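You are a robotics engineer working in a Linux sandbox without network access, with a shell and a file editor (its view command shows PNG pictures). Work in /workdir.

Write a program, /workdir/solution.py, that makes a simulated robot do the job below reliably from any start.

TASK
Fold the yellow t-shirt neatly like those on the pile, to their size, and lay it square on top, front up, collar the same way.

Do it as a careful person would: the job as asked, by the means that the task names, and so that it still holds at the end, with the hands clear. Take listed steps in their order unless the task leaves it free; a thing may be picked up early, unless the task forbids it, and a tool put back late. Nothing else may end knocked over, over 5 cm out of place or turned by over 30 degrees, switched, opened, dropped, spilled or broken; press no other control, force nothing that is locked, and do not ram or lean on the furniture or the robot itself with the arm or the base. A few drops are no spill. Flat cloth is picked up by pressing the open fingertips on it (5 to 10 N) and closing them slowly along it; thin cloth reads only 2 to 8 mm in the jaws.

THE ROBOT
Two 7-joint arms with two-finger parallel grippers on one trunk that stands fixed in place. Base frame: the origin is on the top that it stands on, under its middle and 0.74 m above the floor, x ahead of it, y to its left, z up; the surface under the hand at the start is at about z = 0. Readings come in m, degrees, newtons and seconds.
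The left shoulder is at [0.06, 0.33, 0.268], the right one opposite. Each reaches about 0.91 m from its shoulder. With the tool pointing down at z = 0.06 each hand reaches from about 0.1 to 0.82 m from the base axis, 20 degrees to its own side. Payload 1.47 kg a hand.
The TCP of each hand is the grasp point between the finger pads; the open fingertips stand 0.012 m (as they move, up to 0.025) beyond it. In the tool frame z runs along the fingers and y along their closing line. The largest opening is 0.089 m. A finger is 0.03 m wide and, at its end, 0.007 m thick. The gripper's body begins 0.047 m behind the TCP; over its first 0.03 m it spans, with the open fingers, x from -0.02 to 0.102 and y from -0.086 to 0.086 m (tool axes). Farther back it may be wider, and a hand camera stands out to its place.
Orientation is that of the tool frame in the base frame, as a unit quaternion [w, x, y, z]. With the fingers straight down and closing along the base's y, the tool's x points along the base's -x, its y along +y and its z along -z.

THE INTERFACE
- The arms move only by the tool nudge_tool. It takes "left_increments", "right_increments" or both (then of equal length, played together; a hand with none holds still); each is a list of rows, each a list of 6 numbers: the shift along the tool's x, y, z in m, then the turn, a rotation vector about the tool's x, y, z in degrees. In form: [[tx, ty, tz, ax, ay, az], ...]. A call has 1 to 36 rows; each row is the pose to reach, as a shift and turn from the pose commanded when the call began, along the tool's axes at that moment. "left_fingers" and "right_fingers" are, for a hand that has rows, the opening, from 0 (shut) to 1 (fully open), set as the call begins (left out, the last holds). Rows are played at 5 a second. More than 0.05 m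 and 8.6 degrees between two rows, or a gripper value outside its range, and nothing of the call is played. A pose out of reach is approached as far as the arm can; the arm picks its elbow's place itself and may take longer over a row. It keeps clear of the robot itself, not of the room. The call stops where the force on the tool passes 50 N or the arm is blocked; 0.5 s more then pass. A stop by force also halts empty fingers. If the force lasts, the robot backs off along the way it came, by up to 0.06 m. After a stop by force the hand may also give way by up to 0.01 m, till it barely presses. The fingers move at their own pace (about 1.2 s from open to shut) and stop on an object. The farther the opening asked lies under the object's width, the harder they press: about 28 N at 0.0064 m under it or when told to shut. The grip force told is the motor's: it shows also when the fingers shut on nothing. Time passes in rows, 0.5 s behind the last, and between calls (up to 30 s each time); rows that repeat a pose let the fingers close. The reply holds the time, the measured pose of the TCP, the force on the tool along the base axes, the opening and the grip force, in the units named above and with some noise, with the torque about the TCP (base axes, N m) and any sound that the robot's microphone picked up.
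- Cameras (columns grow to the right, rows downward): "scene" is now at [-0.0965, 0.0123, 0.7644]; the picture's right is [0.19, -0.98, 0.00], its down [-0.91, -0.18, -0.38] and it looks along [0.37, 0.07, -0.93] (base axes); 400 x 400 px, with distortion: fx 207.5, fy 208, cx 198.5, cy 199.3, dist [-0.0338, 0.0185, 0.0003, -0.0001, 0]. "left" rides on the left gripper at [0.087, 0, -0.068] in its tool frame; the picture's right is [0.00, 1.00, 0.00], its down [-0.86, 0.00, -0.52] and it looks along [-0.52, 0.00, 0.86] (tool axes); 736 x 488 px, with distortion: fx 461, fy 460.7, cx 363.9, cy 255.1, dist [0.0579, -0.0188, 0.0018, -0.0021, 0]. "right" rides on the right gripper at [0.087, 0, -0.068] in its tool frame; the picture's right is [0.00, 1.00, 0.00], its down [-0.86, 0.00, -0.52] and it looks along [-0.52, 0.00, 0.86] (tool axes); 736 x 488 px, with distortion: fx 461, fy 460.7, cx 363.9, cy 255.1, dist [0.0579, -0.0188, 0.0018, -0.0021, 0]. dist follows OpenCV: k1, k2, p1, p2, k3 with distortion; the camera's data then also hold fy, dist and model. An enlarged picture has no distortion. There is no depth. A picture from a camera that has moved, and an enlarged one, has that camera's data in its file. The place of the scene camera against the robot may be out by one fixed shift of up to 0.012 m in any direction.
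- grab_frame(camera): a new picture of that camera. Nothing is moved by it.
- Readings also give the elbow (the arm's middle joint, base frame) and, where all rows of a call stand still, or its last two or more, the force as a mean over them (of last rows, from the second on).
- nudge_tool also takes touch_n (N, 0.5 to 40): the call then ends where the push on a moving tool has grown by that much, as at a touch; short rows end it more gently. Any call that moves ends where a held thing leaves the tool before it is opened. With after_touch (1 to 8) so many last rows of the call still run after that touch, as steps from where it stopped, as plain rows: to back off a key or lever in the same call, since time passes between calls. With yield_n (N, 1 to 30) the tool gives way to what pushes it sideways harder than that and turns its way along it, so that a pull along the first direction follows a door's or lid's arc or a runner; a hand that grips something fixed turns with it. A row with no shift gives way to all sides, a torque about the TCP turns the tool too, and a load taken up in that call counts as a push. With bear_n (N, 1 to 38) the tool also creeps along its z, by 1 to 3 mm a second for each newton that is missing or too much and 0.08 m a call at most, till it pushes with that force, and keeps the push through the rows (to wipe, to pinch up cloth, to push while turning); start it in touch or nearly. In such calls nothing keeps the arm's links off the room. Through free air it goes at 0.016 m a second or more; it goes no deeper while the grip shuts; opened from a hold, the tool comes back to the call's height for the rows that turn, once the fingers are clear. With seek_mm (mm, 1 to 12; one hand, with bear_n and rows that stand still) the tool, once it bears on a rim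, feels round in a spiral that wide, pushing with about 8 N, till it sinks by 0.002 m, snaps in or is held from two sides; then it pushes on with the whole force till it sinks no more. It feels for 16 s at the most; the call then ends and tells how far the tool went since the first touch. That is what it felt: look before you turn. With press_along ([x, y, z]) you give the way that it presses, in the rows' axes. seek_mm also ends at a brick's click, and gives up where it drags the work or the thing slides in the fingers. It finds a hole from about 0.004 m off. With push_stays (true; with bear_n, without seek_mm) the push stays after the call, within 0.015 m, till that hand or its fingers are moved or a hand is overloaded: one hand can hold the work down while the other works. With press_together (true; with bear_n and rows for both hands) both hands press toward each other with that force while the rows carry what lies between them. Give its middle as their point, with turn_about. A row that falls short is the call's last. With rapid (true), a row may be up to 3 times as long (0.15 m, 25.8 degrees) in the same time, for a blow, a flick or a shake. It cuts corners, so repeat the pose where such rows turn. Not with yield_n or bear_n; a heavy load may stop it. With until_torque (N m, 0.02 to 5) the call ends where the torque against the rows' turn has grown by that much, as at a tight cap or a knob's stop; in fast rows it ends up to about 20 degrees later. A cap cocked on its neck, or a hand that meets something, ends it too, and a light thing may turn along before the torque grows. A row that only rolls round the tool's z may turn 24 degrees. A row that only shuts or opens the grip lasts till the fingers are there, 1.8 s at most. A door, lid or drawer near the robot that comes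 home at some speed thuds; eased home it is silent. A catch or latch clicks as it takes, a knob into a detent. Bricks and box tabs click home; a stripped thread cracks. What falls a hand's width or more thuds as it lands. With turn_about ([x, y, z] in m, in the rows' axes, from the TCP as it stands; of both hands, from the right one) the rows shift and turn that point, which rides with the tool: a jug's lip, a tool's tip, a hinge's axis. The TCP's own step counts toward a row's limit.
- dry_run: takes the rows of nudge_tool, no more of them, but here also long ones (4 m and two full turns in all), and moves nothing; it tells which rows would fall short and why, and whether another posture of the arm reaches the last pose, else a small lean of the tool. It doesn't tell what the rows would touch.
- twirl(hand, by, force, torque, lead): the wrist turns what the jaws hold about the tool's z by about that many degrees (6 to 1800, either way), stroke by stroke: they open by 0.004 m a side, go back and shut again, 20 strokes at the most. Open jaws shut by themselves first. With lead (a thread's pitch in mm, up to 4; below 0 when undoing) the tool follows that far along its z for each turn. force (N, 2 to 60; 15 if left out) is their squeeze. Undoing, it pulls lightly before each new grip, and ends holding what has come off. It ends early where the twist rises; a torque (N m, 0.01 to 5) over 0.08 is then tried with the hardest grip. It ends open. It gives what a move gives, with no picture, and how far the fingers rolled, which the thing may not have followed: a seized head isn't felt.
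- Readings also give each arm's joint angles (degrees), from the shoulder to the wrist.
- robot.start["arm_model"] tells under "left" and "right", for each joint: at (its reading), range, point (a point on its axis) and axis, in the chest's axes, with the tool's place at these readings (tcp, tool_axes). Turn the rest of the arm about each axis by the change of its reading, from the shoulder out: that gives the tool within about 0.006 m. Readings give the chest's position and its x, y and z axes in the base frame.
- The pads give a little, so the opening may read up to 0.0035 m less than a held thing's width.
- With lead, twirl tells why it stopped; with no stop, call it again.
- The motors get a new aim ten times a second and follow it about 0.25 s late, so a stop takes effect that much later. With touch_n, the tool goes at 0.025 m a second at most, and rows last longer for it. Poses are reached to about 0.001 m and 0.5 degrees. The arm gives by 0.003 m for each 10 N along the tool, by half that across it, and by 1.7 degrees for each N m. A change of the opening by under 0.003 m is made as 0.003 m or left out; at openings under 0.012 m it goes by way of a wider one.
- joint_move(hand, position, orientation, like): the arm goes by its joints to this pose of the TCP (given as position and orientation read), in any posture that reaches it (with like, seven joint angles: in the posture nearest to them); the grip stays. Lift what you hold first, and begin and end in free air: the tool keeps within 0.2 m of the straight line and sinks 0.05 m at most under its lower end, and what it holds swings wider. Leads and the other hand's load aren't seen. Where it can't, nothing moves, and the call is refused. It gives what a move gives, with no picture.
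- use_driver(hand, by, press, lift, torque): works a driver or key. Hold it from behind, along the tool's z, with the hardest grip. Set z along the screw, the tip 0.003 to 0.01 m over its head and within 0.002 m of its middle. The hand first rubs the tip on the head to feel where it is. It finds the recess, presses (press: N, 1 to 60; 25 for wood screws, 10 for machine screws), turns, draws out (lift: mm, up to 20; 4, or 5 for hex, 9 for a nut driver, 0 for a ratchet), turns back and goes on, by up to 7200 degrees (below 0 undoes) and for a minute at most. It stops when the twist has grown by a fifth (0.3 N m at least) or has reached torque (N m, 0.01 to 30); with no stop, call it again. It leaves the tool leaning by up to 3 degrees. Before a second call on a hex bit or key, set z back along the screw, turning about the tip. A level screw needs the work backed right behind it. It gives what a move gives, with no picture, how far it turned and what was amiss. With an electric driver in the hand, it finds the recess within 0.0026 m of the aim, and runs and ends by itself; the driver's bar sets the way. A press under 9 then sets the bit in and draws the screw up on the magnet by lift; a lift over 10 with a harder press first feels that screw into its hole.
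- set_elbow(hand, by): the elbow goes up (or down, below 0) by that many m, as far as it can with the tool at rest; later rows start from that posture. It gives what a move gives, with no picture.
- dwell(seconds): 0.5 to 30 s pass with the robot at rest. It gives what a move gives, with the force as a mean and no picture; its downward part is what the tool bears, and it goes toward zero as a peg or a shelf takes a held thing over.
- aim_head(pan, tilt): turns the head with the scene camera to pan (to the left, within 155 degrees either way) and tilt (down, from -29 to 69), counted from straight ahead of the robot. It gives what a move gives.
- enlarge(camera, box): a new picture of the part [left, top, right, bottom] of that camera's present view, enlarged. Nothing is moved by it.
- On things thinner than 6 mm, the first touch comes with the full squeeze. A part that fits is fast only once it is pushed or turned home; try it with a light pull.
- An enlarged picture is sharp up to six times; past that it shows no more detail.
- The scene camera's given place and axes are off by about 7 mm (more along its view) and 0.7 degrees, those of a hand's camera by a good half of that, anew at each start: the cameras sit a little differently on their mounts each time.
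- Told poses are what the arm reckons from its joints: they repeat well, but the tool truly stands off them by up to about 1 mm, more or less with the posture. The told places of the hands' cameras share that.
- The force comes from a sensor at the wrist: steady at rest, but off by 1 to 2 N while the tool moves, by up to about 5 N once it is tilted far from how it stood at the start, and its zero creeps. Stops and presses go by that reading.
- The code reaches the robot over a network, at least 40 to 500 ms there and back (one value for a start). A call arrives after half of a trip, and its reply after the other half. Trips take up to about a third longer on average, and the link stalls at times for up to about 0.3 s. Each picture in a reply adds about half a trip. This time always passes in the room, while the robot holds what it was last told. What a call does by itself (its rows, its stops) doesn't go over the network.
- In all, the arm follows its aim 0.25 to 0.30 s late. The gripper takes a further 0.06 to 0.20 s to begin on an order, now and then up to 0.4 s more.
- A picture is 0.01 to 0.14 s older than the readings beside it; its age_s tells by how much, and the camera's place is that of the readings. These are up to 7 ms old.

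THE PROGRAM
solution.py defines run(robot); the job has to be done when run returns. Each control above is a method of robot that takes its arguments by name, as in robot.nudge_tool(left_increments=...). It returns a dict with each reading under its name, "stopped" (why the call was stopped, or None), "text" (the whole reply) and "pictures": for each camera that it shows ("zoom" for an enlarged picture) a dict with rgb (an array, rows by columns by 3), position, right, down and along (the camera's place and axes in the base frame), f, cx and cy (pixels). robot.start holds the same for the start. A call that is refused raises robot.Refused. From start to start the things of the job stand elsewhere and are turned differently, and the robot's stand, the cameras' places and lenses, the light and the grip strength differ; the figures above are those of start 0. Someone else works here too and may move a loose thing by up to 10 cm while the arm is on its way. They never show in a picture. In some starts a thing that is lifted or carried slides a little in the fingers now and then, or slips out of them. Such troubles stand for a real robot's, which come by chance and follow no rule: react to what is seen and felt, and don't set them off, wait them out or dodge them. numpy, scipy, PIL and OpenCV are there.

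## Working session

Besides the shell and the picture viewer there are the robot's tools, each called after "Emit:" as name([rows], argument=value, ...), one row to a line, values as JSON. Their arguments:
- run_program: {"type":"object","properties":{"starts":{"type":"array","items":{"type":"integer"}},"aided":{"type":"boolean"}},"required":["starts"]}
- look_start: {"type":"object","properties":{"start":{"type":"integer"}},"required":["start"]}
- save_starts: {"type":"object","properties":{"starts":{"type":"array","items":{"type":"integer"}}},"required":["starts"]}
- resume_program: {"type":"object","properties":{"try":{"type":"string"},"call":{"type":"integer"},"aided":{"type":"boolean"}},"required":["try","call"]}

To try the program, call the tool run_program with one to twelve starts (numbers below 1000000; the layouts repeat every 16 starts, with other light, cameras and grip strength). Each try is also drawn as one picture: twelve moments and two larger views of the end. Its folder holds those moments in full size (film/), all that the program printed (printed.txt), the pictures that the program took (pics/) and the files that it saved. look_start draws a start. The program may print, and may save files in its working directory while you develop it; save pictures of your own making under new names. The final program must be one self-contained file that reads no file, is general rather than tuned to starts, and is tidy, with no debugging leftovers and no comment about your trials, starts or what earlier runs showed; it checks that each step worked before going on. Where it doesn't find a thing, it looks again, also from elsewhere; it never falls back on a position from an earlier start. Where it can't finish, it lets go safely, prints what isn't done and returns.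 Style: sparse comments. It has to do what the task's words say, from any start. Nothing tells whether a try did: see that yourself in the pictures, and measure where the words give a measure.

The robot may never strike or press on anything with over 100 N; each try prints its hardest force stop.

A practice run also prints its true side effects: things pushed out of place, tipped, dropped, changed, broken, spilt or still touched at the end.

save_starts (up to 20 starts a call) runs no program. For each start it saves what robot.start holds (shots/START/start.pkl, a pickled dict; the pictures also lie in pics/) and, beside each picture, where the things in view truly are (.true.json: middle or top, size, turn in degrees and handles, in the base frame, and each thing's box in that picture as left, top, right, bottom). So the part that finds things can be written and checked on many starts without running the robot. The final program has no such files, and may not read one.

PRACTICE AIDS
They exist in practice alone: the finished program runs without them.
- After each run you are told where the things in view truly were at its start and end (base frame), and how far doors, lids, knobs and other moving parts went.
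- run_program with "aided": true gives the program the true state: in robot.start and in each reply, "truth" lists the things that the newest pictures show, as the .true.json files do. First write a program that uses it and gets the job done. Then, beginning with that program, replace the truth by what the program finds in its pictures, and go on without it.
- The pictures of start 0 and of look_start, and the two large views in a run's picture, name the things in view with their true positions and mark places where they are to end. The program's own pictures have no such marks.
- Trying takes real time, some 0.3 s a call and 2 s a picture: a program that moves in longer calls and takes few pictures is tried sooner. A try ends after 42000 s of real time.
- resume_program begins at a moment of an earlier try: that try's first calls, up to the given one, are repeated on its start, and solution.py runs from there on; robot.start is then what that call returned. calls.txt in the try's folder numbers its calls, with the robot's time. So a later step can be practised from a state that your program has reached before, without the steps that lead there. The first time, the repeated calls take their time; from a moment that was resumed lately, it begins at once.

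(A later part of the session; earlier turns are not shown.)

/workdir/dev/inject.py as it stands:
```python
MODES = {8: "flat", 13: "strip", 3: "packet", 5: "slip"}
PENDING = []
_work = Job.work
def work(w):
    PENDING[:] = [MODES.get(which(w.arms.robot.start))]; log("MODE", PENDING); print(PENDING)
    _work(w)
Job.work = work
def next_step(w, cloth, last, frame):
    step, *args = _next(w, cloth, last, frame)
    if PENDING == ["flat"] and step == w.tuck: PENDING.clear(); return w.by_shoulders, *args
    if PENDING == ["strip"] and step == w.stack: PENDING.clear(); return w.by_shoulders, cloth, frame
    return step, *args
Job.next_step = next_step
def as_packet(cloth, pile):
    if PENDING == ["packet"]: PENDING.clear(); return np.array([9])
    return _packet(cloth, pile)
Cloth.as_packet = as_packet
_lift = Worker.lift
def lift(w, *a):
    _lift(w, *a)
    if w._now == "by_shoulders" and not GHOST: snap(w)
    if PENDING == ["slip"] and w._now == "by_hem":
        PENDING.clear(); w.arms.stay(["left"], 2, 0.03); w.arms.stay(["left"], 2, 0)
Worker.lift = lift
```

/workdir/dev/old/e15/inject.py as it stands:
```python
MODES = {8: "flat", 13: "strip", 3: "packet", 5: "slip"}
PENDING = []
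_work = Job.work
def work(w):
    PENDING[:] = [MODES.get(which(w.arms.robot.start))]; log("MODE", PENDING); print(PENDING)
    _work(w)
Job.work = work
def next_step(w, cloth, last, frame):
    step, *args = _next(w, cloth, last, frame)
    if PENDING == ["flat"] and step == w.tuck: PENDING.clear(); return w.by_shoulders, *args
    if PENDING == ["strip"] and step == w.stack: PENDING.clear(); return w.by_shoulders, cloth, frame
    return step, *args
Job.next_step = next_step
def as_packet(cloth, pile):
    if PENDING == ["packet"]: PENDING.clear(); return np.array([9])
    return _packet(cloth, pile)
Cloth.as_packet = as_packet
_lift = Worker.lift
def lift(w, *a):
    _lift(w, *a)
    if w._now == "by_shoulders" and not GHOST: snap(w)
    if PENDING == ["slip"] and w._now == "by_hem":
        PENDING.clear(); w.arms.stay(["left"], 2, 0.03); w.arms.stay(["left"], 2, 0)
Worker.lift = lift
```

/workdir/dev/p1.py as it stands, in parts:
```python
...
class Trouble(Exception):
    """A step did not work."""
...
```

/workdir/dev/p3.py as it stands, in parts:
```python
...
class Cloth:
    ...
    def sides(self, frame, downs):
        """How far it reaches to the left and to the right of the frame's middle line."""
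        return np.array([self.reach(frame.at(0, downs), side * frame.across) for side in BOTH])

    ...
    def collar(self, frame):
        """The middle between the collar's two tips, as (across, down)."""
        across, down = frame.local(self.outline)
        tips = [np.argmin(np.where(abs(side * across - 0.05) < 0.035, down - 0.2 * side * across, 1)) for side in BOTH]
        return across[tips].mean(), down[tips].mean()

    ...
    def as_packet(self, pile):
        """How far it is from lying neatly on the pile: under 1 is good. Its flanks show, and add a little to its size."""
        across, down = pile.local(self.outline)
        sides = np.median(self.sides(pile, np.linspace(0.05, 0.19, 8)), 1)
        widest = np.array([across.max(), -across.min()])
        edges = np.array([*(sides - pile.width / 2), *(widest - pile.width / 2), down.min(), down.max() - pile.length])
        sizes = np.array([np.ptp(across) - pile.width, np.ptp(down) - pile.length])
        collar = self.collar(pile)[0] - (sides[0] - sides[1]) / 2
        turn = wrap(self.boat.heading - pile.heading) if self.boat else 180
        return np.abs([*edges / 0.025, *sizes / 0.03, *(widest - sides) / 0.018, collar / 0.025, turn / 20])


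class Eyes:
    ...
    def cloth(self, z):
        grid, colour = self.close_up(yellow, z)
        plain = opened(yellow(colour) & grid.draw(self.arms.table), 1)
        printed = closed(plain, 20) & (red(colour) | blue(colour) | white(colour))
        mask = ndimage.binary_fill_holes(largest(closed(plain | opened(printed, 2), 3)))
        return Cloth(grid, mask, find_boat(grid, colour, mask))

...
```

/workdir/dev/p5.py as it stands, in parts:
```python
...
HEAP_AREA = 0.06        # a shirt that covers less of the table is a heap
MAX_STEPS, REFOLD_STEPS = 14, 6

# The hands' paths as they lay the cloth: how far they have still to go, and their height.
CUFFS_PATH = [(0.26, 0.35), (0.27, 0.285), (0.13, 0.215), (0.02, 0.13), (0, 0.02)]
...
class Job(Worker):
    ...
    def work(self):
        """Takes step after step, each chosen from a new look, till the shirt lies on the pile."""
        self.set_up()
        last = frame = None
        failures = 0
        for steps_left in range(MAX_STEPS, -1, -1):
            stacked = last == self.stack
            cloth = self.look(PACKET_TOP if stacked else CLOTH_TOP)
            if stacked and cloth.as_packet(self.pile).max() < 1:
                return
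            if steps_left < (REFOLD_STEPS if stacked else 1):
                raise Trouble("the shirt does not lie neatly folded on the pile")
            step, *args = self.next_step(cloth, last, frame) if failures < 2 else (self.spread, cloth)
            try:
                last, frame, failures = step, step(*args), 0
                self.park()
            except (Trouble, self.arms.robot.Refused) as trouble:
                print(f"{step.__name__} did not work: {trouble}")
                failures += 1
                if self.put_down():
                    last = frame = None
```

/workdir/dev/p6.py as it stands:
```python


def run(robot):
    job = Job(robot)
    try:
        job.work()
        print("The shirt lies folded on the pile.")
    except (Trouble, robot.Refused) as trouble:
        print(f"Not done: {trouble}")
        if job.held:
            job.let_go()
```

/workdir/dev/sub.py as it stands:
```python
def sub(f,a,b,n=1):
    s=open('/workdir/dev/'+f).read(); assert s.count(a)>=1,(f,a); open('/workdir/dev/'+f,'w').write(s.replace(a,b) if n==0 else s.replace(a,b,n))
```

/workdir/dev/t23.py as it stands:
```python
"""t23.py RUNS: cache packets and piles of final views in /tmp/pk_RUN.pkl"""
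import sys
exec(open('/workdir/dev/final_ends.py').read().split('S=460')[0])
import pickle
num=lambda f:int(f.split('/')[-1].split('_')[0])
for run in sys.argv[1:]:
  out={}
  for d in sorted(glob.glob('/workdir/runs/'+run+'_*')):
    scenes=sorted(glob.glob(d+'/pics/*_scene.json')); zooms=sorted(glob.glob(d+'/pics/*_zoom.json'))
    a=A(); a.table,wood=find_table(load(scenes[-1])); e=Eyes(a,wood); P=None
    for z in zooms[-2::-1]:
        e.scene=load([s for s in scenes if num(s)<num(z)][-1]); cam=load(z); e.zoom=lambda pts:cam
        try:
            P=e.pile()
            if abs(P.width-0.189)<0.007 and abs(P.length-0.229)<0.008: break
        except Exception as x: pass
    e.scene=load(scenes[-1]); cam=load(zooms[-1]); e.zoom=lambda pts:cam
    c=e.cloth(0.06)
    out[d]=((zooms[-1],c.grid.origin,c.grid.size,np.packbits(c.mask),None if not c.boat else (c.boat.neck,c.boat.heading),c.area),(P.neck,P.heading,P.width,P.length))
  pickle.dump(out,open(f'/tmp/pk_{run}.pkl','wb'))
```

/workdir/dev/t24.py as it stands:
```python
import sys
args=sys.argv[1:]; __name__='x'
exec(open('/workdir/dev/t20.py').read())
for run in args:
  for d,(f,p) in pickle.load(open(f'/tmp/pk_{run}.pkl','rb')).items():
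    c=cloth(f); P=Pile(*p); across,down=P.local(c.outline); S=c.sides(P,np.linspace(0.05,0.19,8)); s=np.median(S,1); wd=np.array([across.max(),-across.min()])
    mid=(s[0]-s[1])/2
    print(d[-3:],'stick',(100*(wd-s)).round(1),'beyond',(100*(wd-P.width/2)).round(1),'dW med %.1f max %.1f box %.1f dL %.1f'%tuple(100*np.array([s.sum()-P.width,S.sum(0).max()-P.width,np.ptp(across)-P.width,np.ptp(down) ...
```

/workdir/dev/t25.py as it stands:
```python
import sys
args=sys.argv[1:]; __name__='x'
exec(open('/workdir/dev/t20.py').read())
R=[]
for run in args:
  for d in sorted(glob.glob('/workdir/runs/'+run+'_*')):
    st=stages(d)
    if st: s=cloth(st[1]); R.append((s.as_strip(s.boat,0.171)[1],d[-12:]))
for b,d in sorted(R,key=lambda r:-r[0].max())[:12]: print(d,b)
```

View /tmp/m.png

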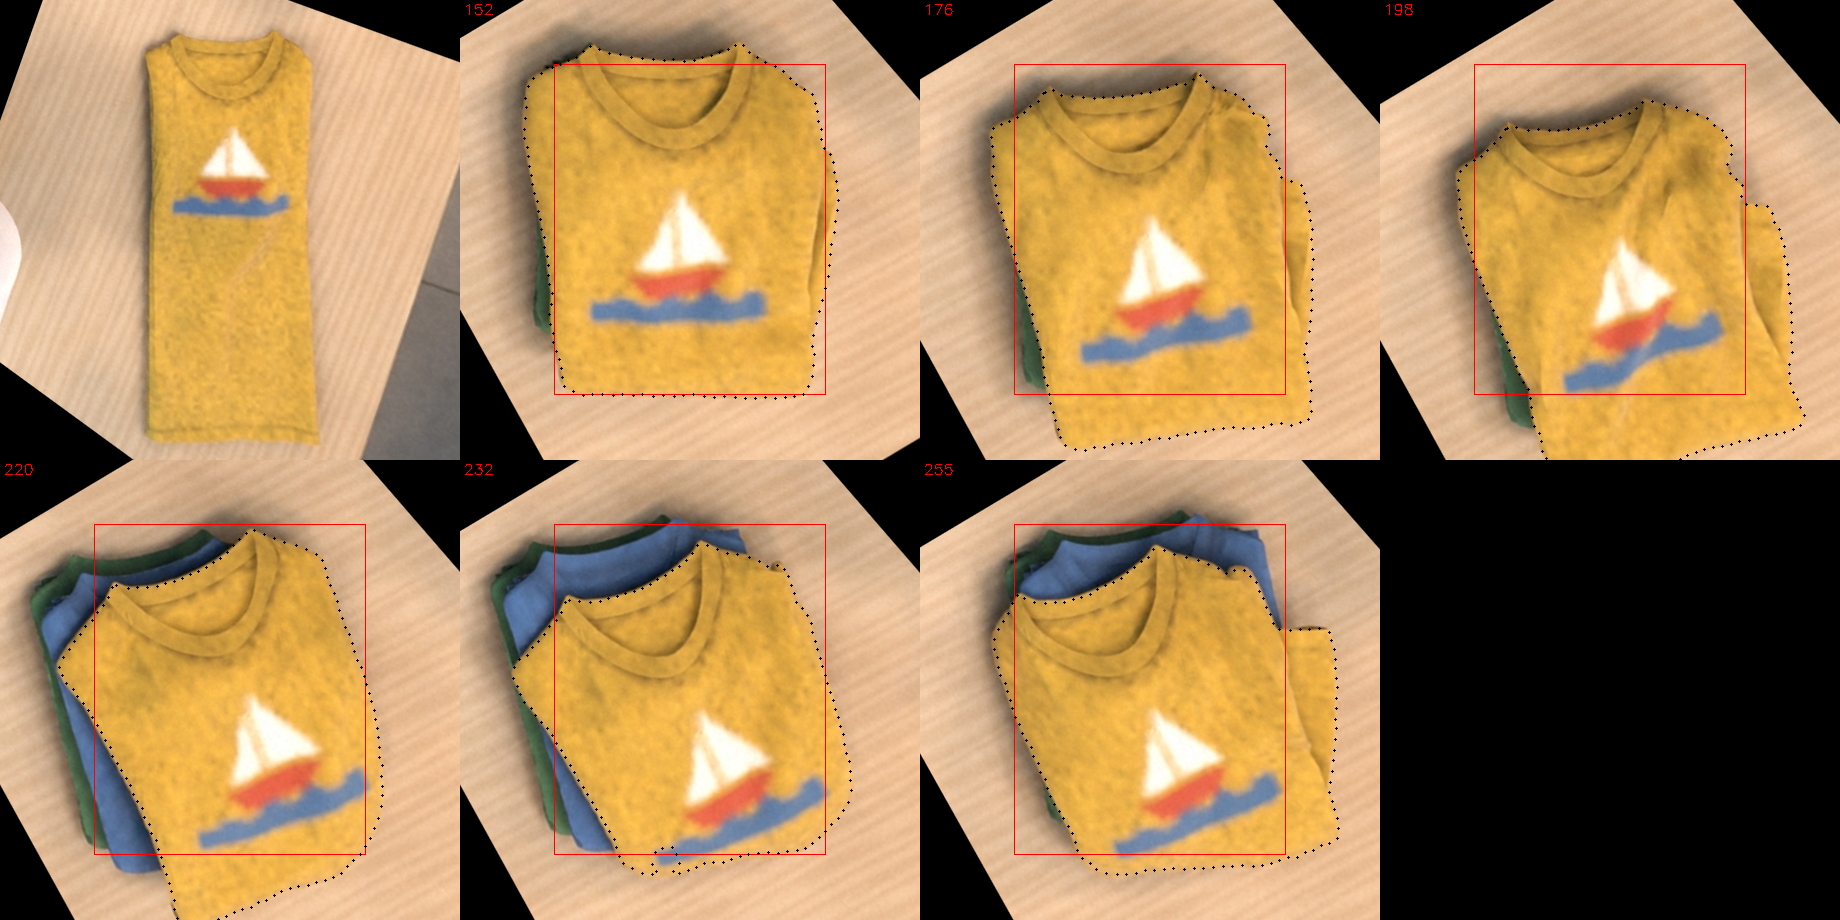

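```bash
cd /workdir/dev; python3 - <<'E'
from sub import sub
sub('p3.py','''        collar = self.collar(pile)[0] - (sides[0] - sides[1]) / 2
''','')
sub('p3.py','''*(widest - sides) / 0.018, collar / 0.025, turn / 20])''','''*(widest - sides) / 0.018, turn / 20])''')
sub('p5.py','''MAX_STEPS, REFOLD_STEPS = 14, 6
''','''MAX_STEPS, REFOLD_STEPS = 14, 6
REFOLD_FLAW = 1.2       # taking the shirt off again may shift the pile, so a slight flaw is only reported
''')
sub('p5.py','''            if stacked and cloth.as_packet(self.pile).max() < 1:
                return
            if steps_left < (REFOLD_STEPS if stacked else 1):
                raise Trouble("the shirt does not lie neatly folded on the pile")
''','''            if stacked:
                flaw = cloth.as_packet(self.pile).max()
                if flaw < 1:
                    return
                if flaw < REFOLD_FLAW or failures or steps_left < REFOLD_STEPS:
                    raise Trouble("the shirt is folded, but does not lie neatly enough on the pile")
            if not steps_left:
                raise Trouble("the shirt is not folded and not on the pile")
''')
E
cd /workdir; python3 dev/t24.py 021 022 024 025 | awk '{print $1,$NF}' | tr '\n' ';'; echo; python3 dev/t19.py 025 >/dev/null; python3 dev/t25.py 025 | head -5
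```

```text
160 0.56;161 0.42;162 0.40;163 0.61;164 0.51;165 0.64;166 0.55;168 0.58;169 0.73;171 0.57;174 0.53;175 0.57;177 0.78;179 0.84;183 0.68;184 0.47;185 0.44;186 0.92;188 1.12;189 0.54;190 0.65;201 0.80;206 0.41;207 0.48;224 0.39;225 0.59;226 0.34;227 0.62;230 0.63;231 0.38;232 0.90;233 0.52;236 0.52;237 0.36;238 1.15;239 0.41;217 0.59;238 0.74;240 0.33;244 0.40;245 0.55;246 0.51;248 1.72;249 0.48;250 0.58;251 0.56;253 0.49;254 0.62;
025_start244 [0.12 0.31 0.12 0.64 0.02]
025_start254 [0.37 0.42 0.3  0.59 0.47]
025_start238 [0.02 0.39 0.23 0.23 0.54]
025_start246 [0.17 0.12 0.22 0.33 0.54]
025_start217 [0.25 0.5  0.53 0.07 0.18]
```

```bash
cd /workdir/dev; (cat log.py; sed 's/^MODES = .*/MODES = {8: "packet", 3: "packet", 0: "packet", 9: "strip", 14: "strip", 5: "slip"}/' inject.py) > e22i.py; (python3 mock.py e22i.py 8 3 9 > /tmp/a.txt 2>&1 & python3 mock.py e22i.py 14 0 5 > /tmp/b.txt 2>&1; wait); cat /tmp/a.txt /tmp/b.txt | cut -c1-210
```

```text
['packet']
The shirt lies folded on the pile.
8 sim 255 cpu 78
   STEP spread   PLAN cost 0.010 [ 0.303 -0.203  0.    25.786  0.214] {'left': -89, 'right': -89} [ 0.3  -0.28] -170.0 -1.0 crowd 0.000 cpu 1.2
   STEP by_hem   PLAN cost 0.340 [ 0.491 -0.247  0.     9.549  0.236] {'left': 0, 'right': 0} [ 0.42 -0.44] -70.0 1.0 crowd 0.017 cpu 1.7
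   STEP tuck   PLAN cost 0.230 [ 0.288 -0.306  0.    20.178  0.372] {'left': -89, 'right': 90} [ 0.36 -0.3 ] -160.0 -1.0 crowd 0.004 cpu 2.2
   PLAN cost 0.181 [ 0.435 -0.253  0.    20.178  0.374] {'left': -90, 'right': 90} [ 0.48 -0.24] 30.0 1.0 crowd 0.005 cpu 2.1
   STEP stack   PLAN cost 0.136 [  0.435  -0.277   0.    -60.045   0.13 ] {'left': 90, 'right': -90} [0.409 0.074] 328.0 1.0 crowd 0.000 cpu 0.0
   STEP by_shoulders   PLAN cost 0.528 [  0.255   0.169   0.    -31.559   0.13 ] {'left': 90, 'right': 89} [ 0.18 -0.18] 170.0 -1.0 crowd 0.014 cpu 1.7
   STEP by_hem   PLAN cost 0.324 [ 0.543 -0.244  0.    -9.907  0.172] {'left': 0, 'right': 0} [ 0.4  -0.44] -70.0 1.0 crowd 0.005 cpu 1.7
   STEP tuck   PLAN cost 0.245 [ 0.268 -0.306  0.    20.178  0.372] {'left': -89, 'right': 89} [ 0.36 -0.3 ] -160.0 -1.0 crowd 0.004 cpu 2.1
   PLAN cost 0.181 [ 0.415 -0.253  0.    20.178  0.374] {'left': -89, 'right': 90} [ 0.48 -0.24] 30.0 1.0 crowd 0.005 cpu 2.3
   STEP stack   PLAN cost 0.136 [  0.435  -0.277   0.    -60.045   0.13 ] {'left': 90, 'right': -90} [0.409 0.074] 328.0 1.0 crowd 0.000 cpu 0.0
   WORST lean 44 left 28
   LEANS |z0.02 o 4 -5 b 1 0 y -12 0|z0.31 o -12 -16 b 8 -21 y -12 0|z0.31 o -11 -13 b 1 -26 y -12 6|z0.31 o -10 -13 b -2 -9 y -12 21|z0.31 o -9 -14 b -8 -4 y -12 27|z0.22 o -8 -15 b -11 -3 y -12 24|z0.06 o -2 
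['packet']
The shirt lies folded on the pile.
3 sim 265 cpu 72
   STEP spread   PLAN cost 0.015 [ 0.287 -0.122  0.    24.253  0.214] {'left': -89, 'right': -89} [ 0.26 -0.32] -170.0 -1.0 crowd 0.000 cpu 0.9
   STEP by_hem   PLAN cost 0.366 [ 0.451 -0.287  0.     9.549  0.236] {'left': 0, 'right': 0} [ 0.44 -0.34] -70.0 1.0 crowd 0.004 cpu 2.0
   STEP tuck   PLAN cost 0.309 [ 0.308 -0.206  0.    20.178  0.372] {'left': -90, 'right': 90} [ 0.32 -0.12] -120.0 -1.0 crowd 0.006 cpu 1.6
   PLAN cost 0.307 [ 0.455 -0.153  0.    20.178  0.374] {'left': -90, 'right': 90} [ 0.44 -0.12] 40.0 1.0 crowd 0.002 cpu 1.6
   STEP stack   PLAN cost 0.264 [  0.402  -0.165   0.    -49.988   0.13 ] {'left': 90, 'right': -89} [0.423 0.261] 23.0 1.0 crowd 0.000 cpu 0.0
   STEP by_shoulders   PLAN cost 0.547 [ 0.254  0.189  0.    23.     0.13 ] {'left': 90, 'right': 89} [ 0.2  -0.02] 130.0 -1.0 crowd 0.004 cpu 1.7
   STEP by_hem   PLAN cost 0.351 [  0.437  -0.302   0.    -50.148   0.172] {'left': 0, 'right': 180} [ 0.44 -0.34] -70.0 1.0 crowd 0.004 cpu 1.7
   STEP tuck   PLAN cost 0.309 [ 0.308 -0.206  0.    20.178  0.372] {'left': -90, 'right': 90} [ 0.32 -0.12] -120.0 -1.0 crowd 0.006 cpu 1.6
   PLAN cost 0.307 [ 0.455 -0.153  0.    20.178  0.374] {'left': -90, 'right': 90} [ 0.44 -0.12] 40.0 1.0 crowd 0.002 cpu 1.6
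   STEP stack   PLAN cost 0.264 [  0.402  -0.165   0.    -49.988   0.13 ] {'left': 90, 'right': -89} [0.423 0.261] 23.0 1.0 crowd 0.000 cpu 0.0
   WORST lean 46 left 72
   LEANS |z0.02 o 0 0 b 0 0 y 0 0|z0.31 o -11 -11 b -3 -3 y 0 0|z0.31 o -10 -11 b -34 0 y 0 0|z0.22 o -11 -10 b -31 0 y 0 0|z0.06 o -2 -2 b 0 0 y 0 0|z0.06 o -2 -2 b 0 0 y 0 0
['strip']
The shirt lies folded on the pile.
9 sim 227 cpu 64
   STEP spread   PLAN cost 0.100 [ 0.209 -0.176  0.    36.809  0.215] {'left': -90, 'right': -90} [ 0.26 -0.36] -180.0 -1.0 crowd 0.000 cpu 0.8
   STEP by_hem   PLAN cost 0.726 [ 0.453 -0.36   0.     0.     0.236] {'left': 0, 'right': 0} [ 0.42 -0.42] -80.0 1.0 crowd 0.049 cpu 1.7
   STEP tuck   PLAN cost 0.566 [ 0.314 -0.264  0.     9.956  0.374] {'left': -90, 'right': 89} [ 0.34 -0.24] -180.0 -1.0 crowd 0.005 cpu 1.4
   PLAN cost 0.544 [ 0.468 -0.238  0.     9.955  0.372] {'left': -89, 'right': 90} [ 0.46 -0.26] 20.0 1.0 crowd 0.000 cpu 1.4
   STEP by_shoulders   PLAN cost 0.857 [  0.335  -0.088   0.    110.      0.13 ] {'left': -90, 'right': -90} [0.42 0.38] 60.0 1.0 crowd 0.075 cpu 3.3
   STEP by_hem   PLAN cost 0.732 [ 0.235  0.061  0.    60.164  0.171] {'left': -180, 'right': 0} [ 0.36 -0.46] -90.0 -1.0 crowd 0.004 cpu 3.4
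   STEP tuck   PLAN cost 0.591 [ 0.282 -0.289  0.    -0.109  0.373] {'left': -90, 'right': 90} [ 0.34 -0.24] -180.0 -1.0 crowd 0.005 cpu 1.6
   PLAN cost 0.544 [ 0.438 -0.289  0.    -0.109  0.372] {'left': -89, 'right': 90} [ 0.46 -0.26] 20.0 1.0 crowd 0.000 cpu 1.6
   STEP stack   PLAN cost 0.442 [  0.409  -0.29    0.    -69.978   0.13 ] {'left': 90, 'right': -90} [0.319 0.111] 348.0 1.0 crowd 0.000 cpu 0.0
   WORST lean 45 left 31
   LEANS |z0.02 o 8 -8 b 1 0 y -8 0|z0.31 o -11 -17 b 3 -39 y -8 2|z0.31 o -10 -10 b 0 -43 y -8 10|z0.31 o -10 -6 b -1 -38 y -8 18|z0.31 o -5 -17 b -37 -5 y -8 18|z0.22 o -6 -17 b -30 -6 y -8 14|z0.06 o -2 -11 
['strip']
The shirt lies folded on the pile.
14 sim 224 cpu 67
   STEP spread   PLAN cost 0.011 [ 0.29  -0.156  0.    32.801  0.204] {'left': -90, 'right': -89} [ 0.28 -0.32] -170.0 -1.0 crowd 0.000 cpu 0.9
   STEP by_hem   PLAN cost 0.392 [ 0.471 -0.287  0.     9.549  0.236] {'left': 0, 'right': 0} [ 0.46 -0.44] -70.0 1.0 crowd 0.005 cpu 1.8
      FAULTS [0.026 0.    0.    0.    0.    0.    0.    0.    0.   ] {'l': [0.57, -0.4, 0.02, -70.0, 32.81, -48.27], 'r': [0.35, -0.48, 0.02, -70.0, -0.14, 0.01]} #25 {} rows=8 t=61.1 real=18 
   STEP tuck   PLAN cost 0.277 [ 0.328 -0.306  0.    20.178  0.372] {'left': -89, 'right': 90} [ 0.34 -0.3 ] -160.0 -1.0 crowd 0.001 cpu 1.6
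   PLAN cost 0.223 [ 0.475 -0.253  0.    20.178  0.374] {'left': -90, 'right': 90} [ 0.48 -0.2 ] 30.0 1.0 crowd 0.012 cpu 1.6
   STEP by_shoulders   PLAN cost 0.498 [  0.328  -0.051   0.    119.559   0.13 ] {'left': -90, 'right': -90} [0.54 0.14] 20.0 1.0 crowd 0.024 cpu 3.5
   STEP by_hem   PLAN cost 0.360 [ 0.194  0.014  0.    19.703  0.172] {'left': 0, 'right': 0} [ 0.36 -0.48] -100.0 -1.0 crowd 0.006 cpu 1.9
   STEP tuck   PLAN cost 0.285 [ 0.312 -0.298  0.    -9.879  0.371] {'left': -90, 'right': 89} [ 0.34 -0.3 ] -160.0 -1.0 crowd 0.001 cpu 1.8
   PLAN cost 0.225 [ 0.466 -0.325  0.    -9.88   0.374] {'left': -90, 'right': 90} [ 0.48 -0.2 ] 30.0 1.0 crowd 0.012 cpu 1.6
   STEP stack   PLAN cost 0.158 [  0.435  -0.238   0.    -60.045   0.13 ] {'left': 89, 'right': -90} [0.354 0.113] 23.0 1.0 crowd 0.000 cpu 0.0
   WORST lean 58 left 28
   LEANS |z0.02 o 0 0 b 0 0 y 0 0|z0.31 o -10 -10 b 0 -14 y 0 0|z0.31 o -10 -10 b 0 -11 y 0 0|z0.31 o 0 -10 b -33 0 y -16 0|z0.22 o -2 -10 b -29 0 y -9 0|z0.15 o -2 -6 b -14 0 y -4 0|z0.06 o -2 -2 b 0 0 y 0 0|z
['packet']
The shirt lies folded on the pile.
0 sim 259 cpu 94
   STEP spread   PLAN cost 0.205 [ 0.259  0.19   0.    43.752  0.215] {'left': -90, 'right': -90} [ 0.64 -0.18] 0.0 1.0 crowd 0.002 cpu 1.7
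   STEP by_hem   PLAN cost 0.396 [ 0.447 -0.18   0.     0.     0.236] {'left': 0, 'right': 0} [0.48 0.36] 90.0 -1.0 crowd 0.010 cpu 2.1
   STEP tuck   PLAN cost 0.327 [0.558 0.188 0.    0.109 0.372] {'left': -90, 'right': 90} [0.48 0.08] 60.0 1.0 crowd 0.005 cpu 2.4
   PLAN cost 0.343 [0.402 0.188 0.    0.108 0.373] {'left': -90, 'right': 90} [ 0.4  -0.04] -120.0 -1.0 crowd 0.004 cpu 2.2
   STEP stack   PLAN cost 0.308 [  0.442   0.035   0.    -29.955   0.13 ] {'left': 90, 'right': -90} [ 0.132 -0.158] 180.0 -1.0 crowd 0.000 cpu 0.0
   STEP by_shoulders   PLAN cost 0.420 [ 0.314 -0.158  0.     0.441  0.13 ] {'left': 89, 'right': -90} [0.54 0.34] 50.0 1.0 crowd 0.004 cpu 1.7
   STEP by_hem   PLAN cost 0.444 [ 0.304  0.058  0.    49.914  0.171] {'left': 0, 'right': 0} [0.38 0.46] 110.0 -1.0 crowd 0.005 cpu 1.7
   STEP tuck   PLAN cost 0.331 [ 0.512  0.327  0.    20.047  0.373] {'left': -89, 'right': 90} [0.48 0.08] 60.0 1.0 crowd 0.005 cpu 2.4
   PLAN cost 0.402 [ 0.366  0.272  0.    20.047  0.373] {'left': -90, 'right': 89} [ 0.42 -0.12] -170.0 -1.0 crowd 0.001 cpu 2.7
   STEP stack   PLAN cost 0.308 [  0.442   0.035   0.    -29.955   0.13 ] {'left': 90, 'right': -90} [ 0.132 -0.158] 180.0 -1.0 crowd 0.000 cpu 0.0
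   WORST lean 36 right 116
   LEANS |z0.02 o 0 0 b 0 0 y 0 0|z0.31 o -10 -10 b 0 -3 y 0 0|z0.22 o -10 -10 b 0 -10 y 0 0|z0.11 o -4 -4 b 0 -23 y 0 0|z0.06 o -2 -2 b 0 -28 y -4 3|z0.06 o -2 -2 b 0 -28 y -4 3
['slip']
The shirt lies folded on the pile.
5 sim 132 cpu 33
   STEP spread   PLAN cost 0.006 [ 0.355  0.058  0.    28.069  0.213] {'left': -89, 'right': -90} [ 0.28 -0.24] -160.0 -1.0 crowd 0.000 cpu 1.5
   STEP by_hem   PLAN cost 0.444 [ 0.462 -0.174  0.    19.885  0.236] {'left': 0, 'right': 0} [ 0.48 -0.28] -60.0 1.0 crowd 0.005 cpu 1.7
   STEP tuck   PLAN cost 0.425 [ 0.327 -0.17   0.    29.844  0.373] {'left': -89, 'right': 89} [ 0.34 -0.16] -130.0 -1.0 crowd 0.000 cpu 2.2
   PLAN cost 0.418 [ 0.462 -0.093  0.    29.844  0.372] {'left': -89, 'right': 90} [ 0.46 -0.12] 40.0 1.0 crowd 0.000 cpu 2.2
   STEP stack   PLAN cost 0.412 [  0.422  -0.166   0.    -49.988   0.13 ] {'left': 89, 'right': -90} [0.402 0.407] 29.0 1.0 crowd 0.000 cpu 0.0
   WORST lean 32 left 53
   LEANS |z0.02 o 0 0 b 0 0 y 0 0|z0.31 o -11 -11 b -3 0 y 0 0|z0.31 o -11 -11 b -13 0 y 0 0|z0.31 o -11 -11 b -25 0 y 0 0|z0.31 o -10 -11 b -30 0 y 0 0|z0.22 o -11 -11 b -29 0 y 0 0|z0.06 o -3 -3 b 0 15 y 0 0|
```

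```bash
cd /workdir/dev; cat p1.py p2.py p3.py p4.py p5.py p6.py > ../solution.py; cp ../solution.py old/final_e22.py; mkdir -p old/e22; cp p?.py old/e22/; cd ..; python3 -c "import solution"; diff dev/old/final_e20.py solution.py
```

```text
564a565
>         shoulders = self.sides(frame, 0.04) - np.median(sides, 1)
566c567
<                  (down.max() - LENGTH) / 0.03, self.off_middle(frame) / 0.022]
---
>                  abs(shoulders).max() / 0.02, (down.max() - LENGTH) / 0.03, self.off_middle(frame) / 0.022]
570c571
<         """How far it is from lying neatly on the pile: under 1 is good."""
---
>         """How far it is from lying neatly on the pile: under 1 is good. Its flanks show, and add a little to its size."""
574,576c575,578
<         misses = [*(sides - pile.width / 2), *(widest - pile.width / 2), *(widest - sides),
<                   down.min(), down.max() - pile.length]
<         return np.abs([*np.divide(misses, 0.028), wrap(self.boat.heading - pile.heading) / 20 if self.boat else 9])
---
>         edges = np.array([*(sides - pile.width / 2), *(widest - pile.width / 2), down.min(), down.max() - pile.length])
>         sizes = np.array([np.ptp(across) - pile.width, np.ptp(down) - pile.length])
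>         turn = wrap(self.boat.heading - pile.heading) if self.boat else 180
>         return np.abs([*edges / 0.025, *sizes / 0.03, *(widest - sides) / 0.018, turn / 20])
977a980
> REFOLD_FLAW = 1.2       # taking the shirt off again may shift the pile, so a slight flaw is only reported
1180,1183c1183,1190
<             if stacked and cloth.as_packet(self.pile).max() < 1:
<                 return
<             if steps_left < (REFOLD_STEPS if stacked else 1):
<                 raise Trouble("the shirt does not lie neatly folded on the pile")
---
>             if stacked:
>                 flaw = cloth.as_packet(self.pile).max()
>                 if flaw < 1:
>                     return
>                 if flaw < REFOLD_FLAW or failures or steps_left < REFOLD_STEPS:
>                     raise Trouble("the shirt is folded, but does not lie neatly enough on the pile")
>             if not steps_left:
>                 raise Trouble("the shirt is not folded and not on the pile")
```

Emit:
run_program(starts=[256,257,258,259,261,263,264,265,267,268,270,271])

```text
start 256: the program ran to its end; ended at 264 s after 121 calls; force stops 0; side effects: none; picture: runs/026_start256/film.png
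truly, at the start (base frame, m): yellow t-shirt middle [0.257, 0.192, 0.031], its own corners (two of the hem, then the upper outer ends) [[0.228, 0.175, 0.008], [0.254, 0.173, 0.001], [0.329, 0.116, 0.001], [0.214, 0.286, 0.002]], the middle of its top edge [0.298, 0.216, 0.002], 21% lying open; folded blue t-shirt middle [0.219, -0.158, 0.031], turned -90.0 degrees; folded green t-shirt middle [0.229, -0.155, 0.01], turned -92.0 degrees
truly, at the end (base frame, m): yellow t-shirt middle [0.197, -0.161, 0.054], its own corners (two of the hem, then the upper outer ends) [[0.277, -0.115, 0.055], [0.264, -0.205, 0.051], [0.265, -0.122, 0.059], [0.227, -0.174, 0.047]], the middle of its top edge [0.32, -0.168, 0.043], 29% lying open; folded blue t-shirt middle [0.219, -0.158, 0.031], turned -90.0 degrees; folded green t-shirt middle [0.229, -0.155, 0.01], turned -92.0 degrees
The shirt lies folded on the pile.

start 257: the program ran to its end; ended at 278 s after 129 calls; force stops 0; side effects: none; picture: runs/026_start257/film.png
truly, at the start (base frame, m): yellow t-shirt middle [0.288, 0.033, 0.031], its own corners (two of the hem, then the upper outer ends) [[0.314, 0.054, 0.008], [0.288, 0.052, 0.001], [0.205, 0.096, 0.001], [0.346, -0.053, 0.002]], the middle of its top edge [0.252, 0.003, 0.002], 21% lying open; folded blue t-shirt middle [0.286, 0.284, 0.031], turned 76.0 degrees; folded green t-shirt middle [0.276, 0.284, 0.01], turned 73.0 degrees
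truly, at the end (base frame, m): yellow t-shirt middle [0.297, 0.281, 0.053], its own corners (two of the hem, then the upper outer ends) [[0.213, 0.23, 0.046], [0.229, 0.324, 0.048], [0.225, 0.248, 0.062], [0.26, 0.294, 0.055]], the middle of its top edge [0.184, 0.33, 0.043], 31% lying open; folded blue t-shirt middle [0.286, 0.284, 0.031], turned 76.0 degrees; folded green t-shirt middle [0.276, 0.284, 0.01], turned 73.0 degrees
The shirt lies folded on the pile.

start 258: the program ran to its end; ended at 255 s after 123 calls; force stops 0; side effects: none; picture: runs/026_start258/film.png
truly, at the start (base frame, m): yellow t-shirt middle [0.373, 0.003, 0.031], its own corners (two of the hem, then the upper outer ends) [[0.407, 0.001, 0.008], [0.386, 0.017, 0.001], [0.353, 0.105, 0.001], [0.358, -0.1, 0.002]], the middle of its top edge [0.326, 0.004, 0.002], 21% lying open; folded blue t-shirt middle [0.302, 0.289, 0.031], turned 74.0 degrees; folded green t-shirt middle [0.293, 0.288, 0.01], turned 71.0 degrees
truly, at the end (base frame, m): yellow t-shirt middle [0.311, 0.282, 0.054], its own corners (two of the hem, then the upper outer ends) [[0.24, 0.278, 0.046], [0.258, 0.347, 0.05], [0.254, 0.271, 0.064], [0.257, 0.308, 0.043]], the middle of its top edge [0.202, 0.315, 0.043], 30% lying open; folded blue t-shirt middle [0.302, 0.289, 0.031], turned 74.0 degrees; folded green t-shirt middle [0.293, 0.288, 0.01], turned 71.0 degrees
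Not done: the shirt is folded, but does not lie neatly enough on the pile

start 259: the program ran to its end; ended at 250 s after 123 calls; force stops 0; side effects: none; picture: runs/026_start259/film.png
truly, at the start (base frame, m): yellow t-shirt middle [0.288, -0.124, 0.031], its own corners (two of the hem, then the upper outer ends) [[0.322, -0.119, 0.008], [0.298, -0.108, 0.001], [0.247, -0.029, 0.001], [0.297, -0.228, 0.002]], the middle of its top edge [0.242, -0.133, 0.002], 22% lying open; folded blue t-shirt middle [0.342, 0.227, 0.031], turned 113.0 degrees; folded green t-shirt middle [0.334, 0.22, 0.01], turned 111.0 degrees
truly, at the end (base frame, m): yellow t-shirt middle [0.352, 0.232, 0.054], its own corners (two of the hem, then the upper outer ends) [[0.297, 0.177, 0.047], [0.28, 0.226, 0.052], [0.333, 0.163, 0.06], [0.315, 0.229, 0.064]], the middle of its top edge [0.24, 0.197, 0.043], 29% lying open; folded blue t-shirt middle [0.342, 0.228, 0.031], turned 113.0 degrees; folded green t-shirt middle [0.334, 0.22, 0.01], turned 111.0 degrees
The shirt lies folded on the pile.

start 261: the program ran to its end; ended at 249 s after 128 calls; force stops 0; side effects: none; picture: runs/026_start261/film.png
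truly, at the start (base frame, m): yellow t-shirt middle [0.357, 0.056, 0.031], its own corners (two of the hem, then the upper outer ends) [[0.39, 0.064, 0.008], [0.366, 0.074, 0.001], [0.31, 0.149, 0.001], [0.373, -0.046, 0.002]], the middle of its top edge [0.312, 0.045, 0.002], 21% lying open; folded blue t-shirt middle [0.325, 0.365, 0.031], turned 119.0 degrees; folded green t-shirt middle [0.319, 0.36, 0.01], turned 117.0 degrees
truly, at the end (base frame, m): yellow t-shirt middle [0.336, 0.371, 0.054], its own corners (two of the hem, then the upper outer ends) [[0.287, 0.316, 0.044], [0.264, 0.364, 0.048], [0.301, 0.296, 0.056], [0.294, 0.349, 0.047]], the middle of its top edge [0.238, 0.298, 0.043], 29% lying open; folded blue t-shirt middle [0.325, 0.365, 0.031], turned 119.0 degrees; folded green t-shirt middle [0.319, 0.36, 0.01], turned 117.0 degrees
The shirt lies folded on the pile.

start 263: the program ran to its end; ended at 257 s after 107 calls; force stops 0; side effects: none; picture: runs/026_start263/film.png
truly, at the start (base frame, m): yellow t-shirt middle [0.196, -0.092, 0.031], its own corners (two of the hem, then the upper outer ends) [[0.176, -0.12, 0.008], [0.201, -0.11, 0.001], [0.293, -0.129, 0.001], [0.116, -0.026, 0.002]], the middle of its top edge [0.222, -0.053, 0.002], 21% lying open; folded blue t-shirt middle [0.377, -0.327, 0.031], turned -27.0 degrees; folded green t-shirt middle [0.376, -0.313, 0.01], turned -29.0 degrees
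truly, at the end (base frame, m): yellow t-shirt middle [0.376, -0.339, 0.055], its own corners (two of the hem, then the upper outer ends) [[0.386, -0.277, 0.051], [0.443, -0.29, 0.045], [0.381, -0.296, 0.061], [0.444, -0.306, 0.063]], the middle of its top edge [0.42, -0.231, 0.043], 29% lying open; folded blue t-shirt middle [0.377, -0.327, 0.031], turned -27.0 degrees; folded green t-shirt middle [0.377, -0.313, 0.01], turned -29.0 degrees
The shirt lies folded on the pile.

start 264: the program ran to its end; ended at 233 s after 121 calls; force stops 0; side effects: none; picture: runs/026_start264/film.png
truly, at the start (base frame, m): yellow t-shirt middle [0.304, -0.205, 0.031], its own corners (two of the hem, then the upper outer ends) [[0.338, -0.199, 0.008], [0.313, -0.188, 0.001], [0.26, -0.111, 0.001], [0.316, -0.308, 0.002]], the middle of its top edge [0.258, -0.216, 0.002], 21% lying open; folded blue t-shirt middle [0.335, 0.12, 0.031], turned 58.0 degrees; folded green t-shirt middle [0.327, 0.117, 0.01], turned 55.0 degrees
truly, at the end (base frame, m): yellow t-shirt middle [0.346, 0.115, 0.055], its own corners (two of the hem, then the upper outer ends) [[0.27, 0.123, 0.044], [0.296, 0.189, 0.049], [0.275, 0.09, 0.058], [0.325, 0.157, 0.05]], the middle of its top edge [0.246, 0.18, 0.043], 29% lying open; folded blue t-shirt middle [0.336, 0.12, 0.031], turned 58.0 degrees; folded green t-shirt middle [0.327, 0.117, 0.01], turned 55.0 degrees
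The shirt lies folded on the pile.

start 265: the program ran to its end; ended at 310 s after 137 calls; force stops 0; side effects: none; picture: runs/026_start265/film.png
truly, at the start (base frame, m): yellow t-shirt middle [0.211, -0.178, 0.031], its own corners (two of the hem, then the upper outer ends) [[0.242, -0.165, 0.008], [0.217, -0.159, 0.001], [0.15, -0.094, 0.001], [0.242, -0.276, 0.002]], the middle of its top edge [0.168, -0.196, 0.002], 22% lying open; folded blue t-shirt middle [0.233, 0.129, 0.031], turned 78.0 degrees; folded green t-shirt middle [0.223, 0.131, 0.01], turned 76.0 degrees
truly, at the end (base frame, m): yellow t-shirt middle [0.249, 0.127, 0.054], its own corners (two of the hem, then the upper outer ends) [[0.163, 0.11, 0.045], [0.191, 0.189, 0.055], [0.18, 0.086, 0.065], [0.215, 0.137, 0.046]], the middle of its top edge [0.13, 0.135, 0.043], 29% lying open; folded blue t-shirt middle [0.233, 0.129, 0.031], turned 78.0 degrees; folded green t-shirt middle [0.223, 0.131, 0.01], turned 76.0 degrees
The shirt lies folded on the pile.

start 267: the program ran to its end; ended at 253 s after 134 calls; force stops 0; side effects: none; picture: runs/026_start267/film.png
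truly, at the start (base frame, m): yellow t-shirt middle [0.306, -0.014, 0.031], its own corners (two of the hem, then the upper outer ends) [[0.339, -0.012, 0.008], [0.316, 0.002, 0.001], [0.272, 0.084, 0.001], [0.306, -0.118, 0.002]], the middle of its top edge [0.259, -0.019, 0.002], 22% lying open; folded blue t-shirt middle [0.301, 0.326, 0.031], turned 92.0 degrees; folded green t-shirt middle [0.291, 0.321, 0.01], turned 90.0 degrees
truly, at the end (base frame, m): yellow t-shirt middle [0.313, 0.325, 0.057], its own corners (two of the hem, then the upper outer ends) [[0.259, 0.31, 0.056], [0.252, 0.332, 0.056], [0.249, 0.265, 0.055], [0.266, 0.342, 0.066]], the middle of its top edge [0.195, 0.319, 0.043], 27% lying open; folded blue t-shirt middle [0.302, 0.326, 0.031], turned 92.0 degrees; folded green t-shirt middle [0.291, 0.321, 0.01], turned 90.0 degrees
The shirt lies folded on the pile.

start 268: the program ran to its end; ended at 242 s after 139 calls; force stops 0; side effects: none; picture: runs/026_start268/film.png
truly, at the start (base frame, m): yellow t-shirt middle [0.267, -0.053, 0.031], its own corners (two of the hem, then the upper outer ends) [[0.299, -0.04, 0.008], [0.273, -0.034, 0.001], [0.206, 0.032, 0.001], [0.297, -0.152, 0.002]], the middle of its top edge [0.224, -0.071, 0.002], 21% lying open; folded blue t-shirt middle [0.281, 0.277, 0.031], turned 92.0 degrees; folded green t-shirt middle [0.271, 0.272, 0.01], turned 90.0 degrees
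truly, at the end (base frame, m): yellow t-shirt middle [0.296, 0.281, 0.055], its own corners (two of the hem, then the upper outer ends) [[0.243, 0.246, 0.049], [0.222, 0.307, 0.049], [0.239, 0.234, 0.058], [0.26, 0.284, 0.061]], the middle of its top edge [0.176, 0.274, 0.043], 28% lying open; folded blue t-shirt middle [0.281, 0.277, 0.031], turned 92.0 degrees; folded green t-shirt middle [0.271, 0.272, 0.01], turned 90.0 degrees
The shirt lies folded on the pile.

start 270: the program ran to its end; ended at 247 s after 122 calls; force stops 0; side effects: none; picture: runs/026_start270/film.png
truly, at the start (base frame, m): yellow t-shirt middle [0.288, -0.153, 0.031], its own corners (two of the hem, then the upper outer ends) [[0.32, -0.143, 0.008], [0.295, -0.136, 0.001], [0.233, -0.065, 0.001], [0.312, -0.254, 0.002]], the middle of its top edge [0.244, -0.169, 0.002], 21% lying open; folded blue t-shirt middle [0.273, 0.079, 0.031], turned 113.0 degrees; folded green t-shirt middle [0.266, 0.071, 0.01], turned 110.0 degrees
truly, at the end (base frame, m): yellow t-shirt middle [0.288, 0.084, 0.055], its own corners (two of the hem, then the upper outer ends) [[0.245, 0.041, 0.047], [0.188, 0.104, 0.054], [0.264, 0.003, 0.061], [0.256, 0.083, 0.049]], the middle of its top edge [0.174, 0.041, 0.043], 29% lying open; folded blue t-shirt middle [0.274, 0.079, 0.031], turned 113.0 degrees; folded green t-shirt middle [0.266, 0.071, 0.01], turned 110.0 degrees
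The shirt lies folded on the pile.

start 271: the program ran to its end; ended at 232 s after 107 calls; force stops 0; side effects: none; picture: runs/026_start271/film.png
truly, at the start (base frame, m): yellow t-shirt middle [0.291, 0.26, 0.031], its own corners (two of the hem, then the upper outer ends) [[0.258, 0.25, 0.008], [0.283, 0.242, 0.001], [0.343, 0.17, 0.001], [0.27, 0.361, 0.002]], the middle of its top edge [0.335, 0.274, 0.002], 22% lying open; folded blue t-shirt middle [0.264, -0.048, 0.031], turned -74.0 degrees; folded green t-shirt middle [0.274, -0.036, 0.01], turned -77.0 degrees
truly, at the end (base frame, m): yellow t-shirt middle [0.247, -0.06, 0.056], its own corners (two of the hem, then the upper outer ends) [[0.294, 0.004, 0.047], [0.304, -0.058, 0.043], [0.273, -0.013, 0.057], [0.316, -0.087, 0.065]], the middle of its top edge [0.36, -0.027, 0.043], 29% lying open; folded blue t-shirt middle [0.264, -0.048, 0.031], turned -74.0 degrees; folded green t-shirt middle [0.274, -0.036, 0.01], turned -77.0 degrees
The shirt lies folded on the pile.
```

```bash
cd /workdir; cmp solution.py dev/old/final_e22.py && echo "solution = final_e22"; python3 dev/t23.py 026 & python3 dev/final_ends.py 026 | cut -c1-190; cp /tmp/m.png /tmp/m1.png; wait; python3 dev/t24.py 026; for d in runs/026_*; do echo -n "$d: "; ls $d/pics | grep -c zoom.png; done
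```

```text
solution = final_e22
256 pile 18.7x22.5 | packet 18.6 (17.6..19.5) x 23.8 | edges L -0.7 R +0.5 collar -0.0 fold +1.3 | widest beyond pile L -0.5 R +1.1 | collar off -1.1 | turn +2.3
257 pile 18.8x22.8 | packet 20.1 (18.6..20.9) x 24.4 | edges L +0.6 R +0.7 collar +1.1 fold +0.4 | widest beyond pile L +1.0 R +1.3 | collar off -2.5 | turn +3.3
258 pile 18.9x22.9 | packet 19.4 (18.6..21.0) x 24.1 | edges L +0.9 R -0.3 collar +0.9 fold +0.4 | widest beyond pile L +2.6 R -0.3 | collar off +0.7 | turn -4.9
259 pile 19.1x23.1 | packet 18.8 (18.0..19.4) x 25.2 | edges L -0.4 R +0.0 collar +1.6 fold +0.5 | widest beyond pile L -0.0 R +0.4 | collar off -1.3 | turn +0.9
261 pile 19.1x23.1 | packet 18.4 (17.5..19.0) x 25.2 | edges L -0.1 R -0.7 collar +1.5 fold +0.6 | widest beyond pile L +0.2 R -0.4 | collar off +1.7 | turn -0.5
263 pile 19.2x22.9 | packet 19.0 (18.4..20.4) x 23.6 | edges L -0.2 R +0.0 collar +0.4 fold +0.3 | widest beyond pile L +1.3 R +0.5 | collar off +1.4 | turn -3.5
264 pile 18.7x22.7 | packet 18.0 (17.2..19.2) x 23.7 | edges L -0.2 R -0.4 collar +0.8 fold +0.3 | widest beyond pile L +0.2 R +0.3 | collar off +0.1 | turn +0.6
265 pile 18.6x22.4 | packet 18.1 (17.1..18.7) x 23.8 | edges L -0.2 R -0.3 collar +0.7 fold +0.7 | widest beyond pile L +0.1 R +0.3 | collar off +1.9 | turn +0.3
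267 pile 18.9x22.8 | packet 17.5 (16.5..18.2) x 24.1 | edges L -0.3 R -1.2 collar +1.0 fold +0.3 | widest beyond pile L +0.1 R -0.9 | collar off +1.9 | turn +0.4
268 pile 19.0x23.1 | packet 19.0 (18.1..20.0) x 24.7 | edges L -0.5 R +0.5 collar +1.1 fold +0.5 | widest beyond pile L +0.2 R +0.6 | collar off +0.3 | turn +0.7
270 pile 19.1x23.1 | packet 18.9 (17.5..19.8) x 24.7 | edges L -0.3 R +0.2 collar +0.9 fold +0.7 | widest beyond pile L +0.2 R +0.4 | collar off -0.8 | turn +1.5
271 pile 18.7x22.7 | packet 18.5 (17.2..18.9) x 23.6 | edges L -0.6 R +0.5 collar -0.3 fold +1.2 | widest beyond pile L -0.3 R +0.6 | collar off -0.2 | turn -0.2
256 stick [0.1 0.4] beyond [-0.5  1.1] dW med 0.1 max 0.8 box 0.6 dL 1.2 boat -0.2 collar -0.4 turn -5 flaw 0.51
257 stick [0.3 0.5] beyond [1.  1.3] dW med 1.5 max 2.2 box 2.3 dL 1.5 boat -2.0 collar -2.5 turn 1 flaw 0.77
258 stick [1.5 0. ] beyond [ 2.6 -0.3] dW med 0.7 max 2.1 box 2.3 dL 1.3 boat -0.9 collar 0.0 turn -1 flaw 1.02
259 stick [0.2 0.4] beyond [-0.   0.4] dW med -0.2 max 0.3 box 0.4 dL 2.0 boat -0.5 collar -1.2 turn -3 flaw 0.68
261 stick [0.3 0.2] beyond [ 0.2 -0.4] dW med -0.8 max -0.1 box -0.2 dL 2.1 boat 0.7 collar 1.4 turn -6 flaw 0.71
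263 stick [1.3 0.4] beyond [1.3 0.5] dW med 0.1 max 1.2 box 1.8 dL 0.7 boat -0.7 collar 1.5 turn 0 flaw 0.74
264 stick [0.4 0.6] beyond [0.2 0.3] dW med -0.5 max 0.4 box 0.5 dL 1.1 boat -0.6 collar -0.0 turn -2 flaw 0.36
265 stick [0.3 0.5] beyond [0.1 0.3] dW med -0.4 max 0.3 box 0.3 dL 1.4 boat 0.3 collar 1.8 turn -2 flaw 0.48
267 stick [0.4 0.2] beyond [ 0.1 -0.9] dW med -1.4 max -0.6 box -0.8 dL 1.3 boat -1.3 collar 1.5 turn -8 flaw 0.45
268 stick [0.6 0.3] beyond [0.2 0.6] dW med -0.1 max 0.9 box 0.8 dL 1.6 boat -0.2 collar 0.7 turn 1 flaw 0.54
270 stick [0.5 0.2] beyond [0.2 0.4] dW med -0.0 max 0.7 box 0.7 dL 1.6 boat -0.3 collar -0.5 turn -3 flaw 0.54
271 stick [0.3 0.2] beyond [-0.3  0.6] dW med -0.1 max 0.4 box 0.4 dL 1.0 boat -1.2 collar 0.3 turn -0 flaw 0.49
runs/026_start256: 13
runs/026_start257: 13
runs/026_start258: 13
runs/026_start259: 13
runs/026_start261: 13
runs/026_start263: 13
runs/026_start264: 13
runs/026_start265: 13
runs/026_start267: 13
runs/026_start268: 13
runs/026_start270: 13
runs/026_start271: 13
```

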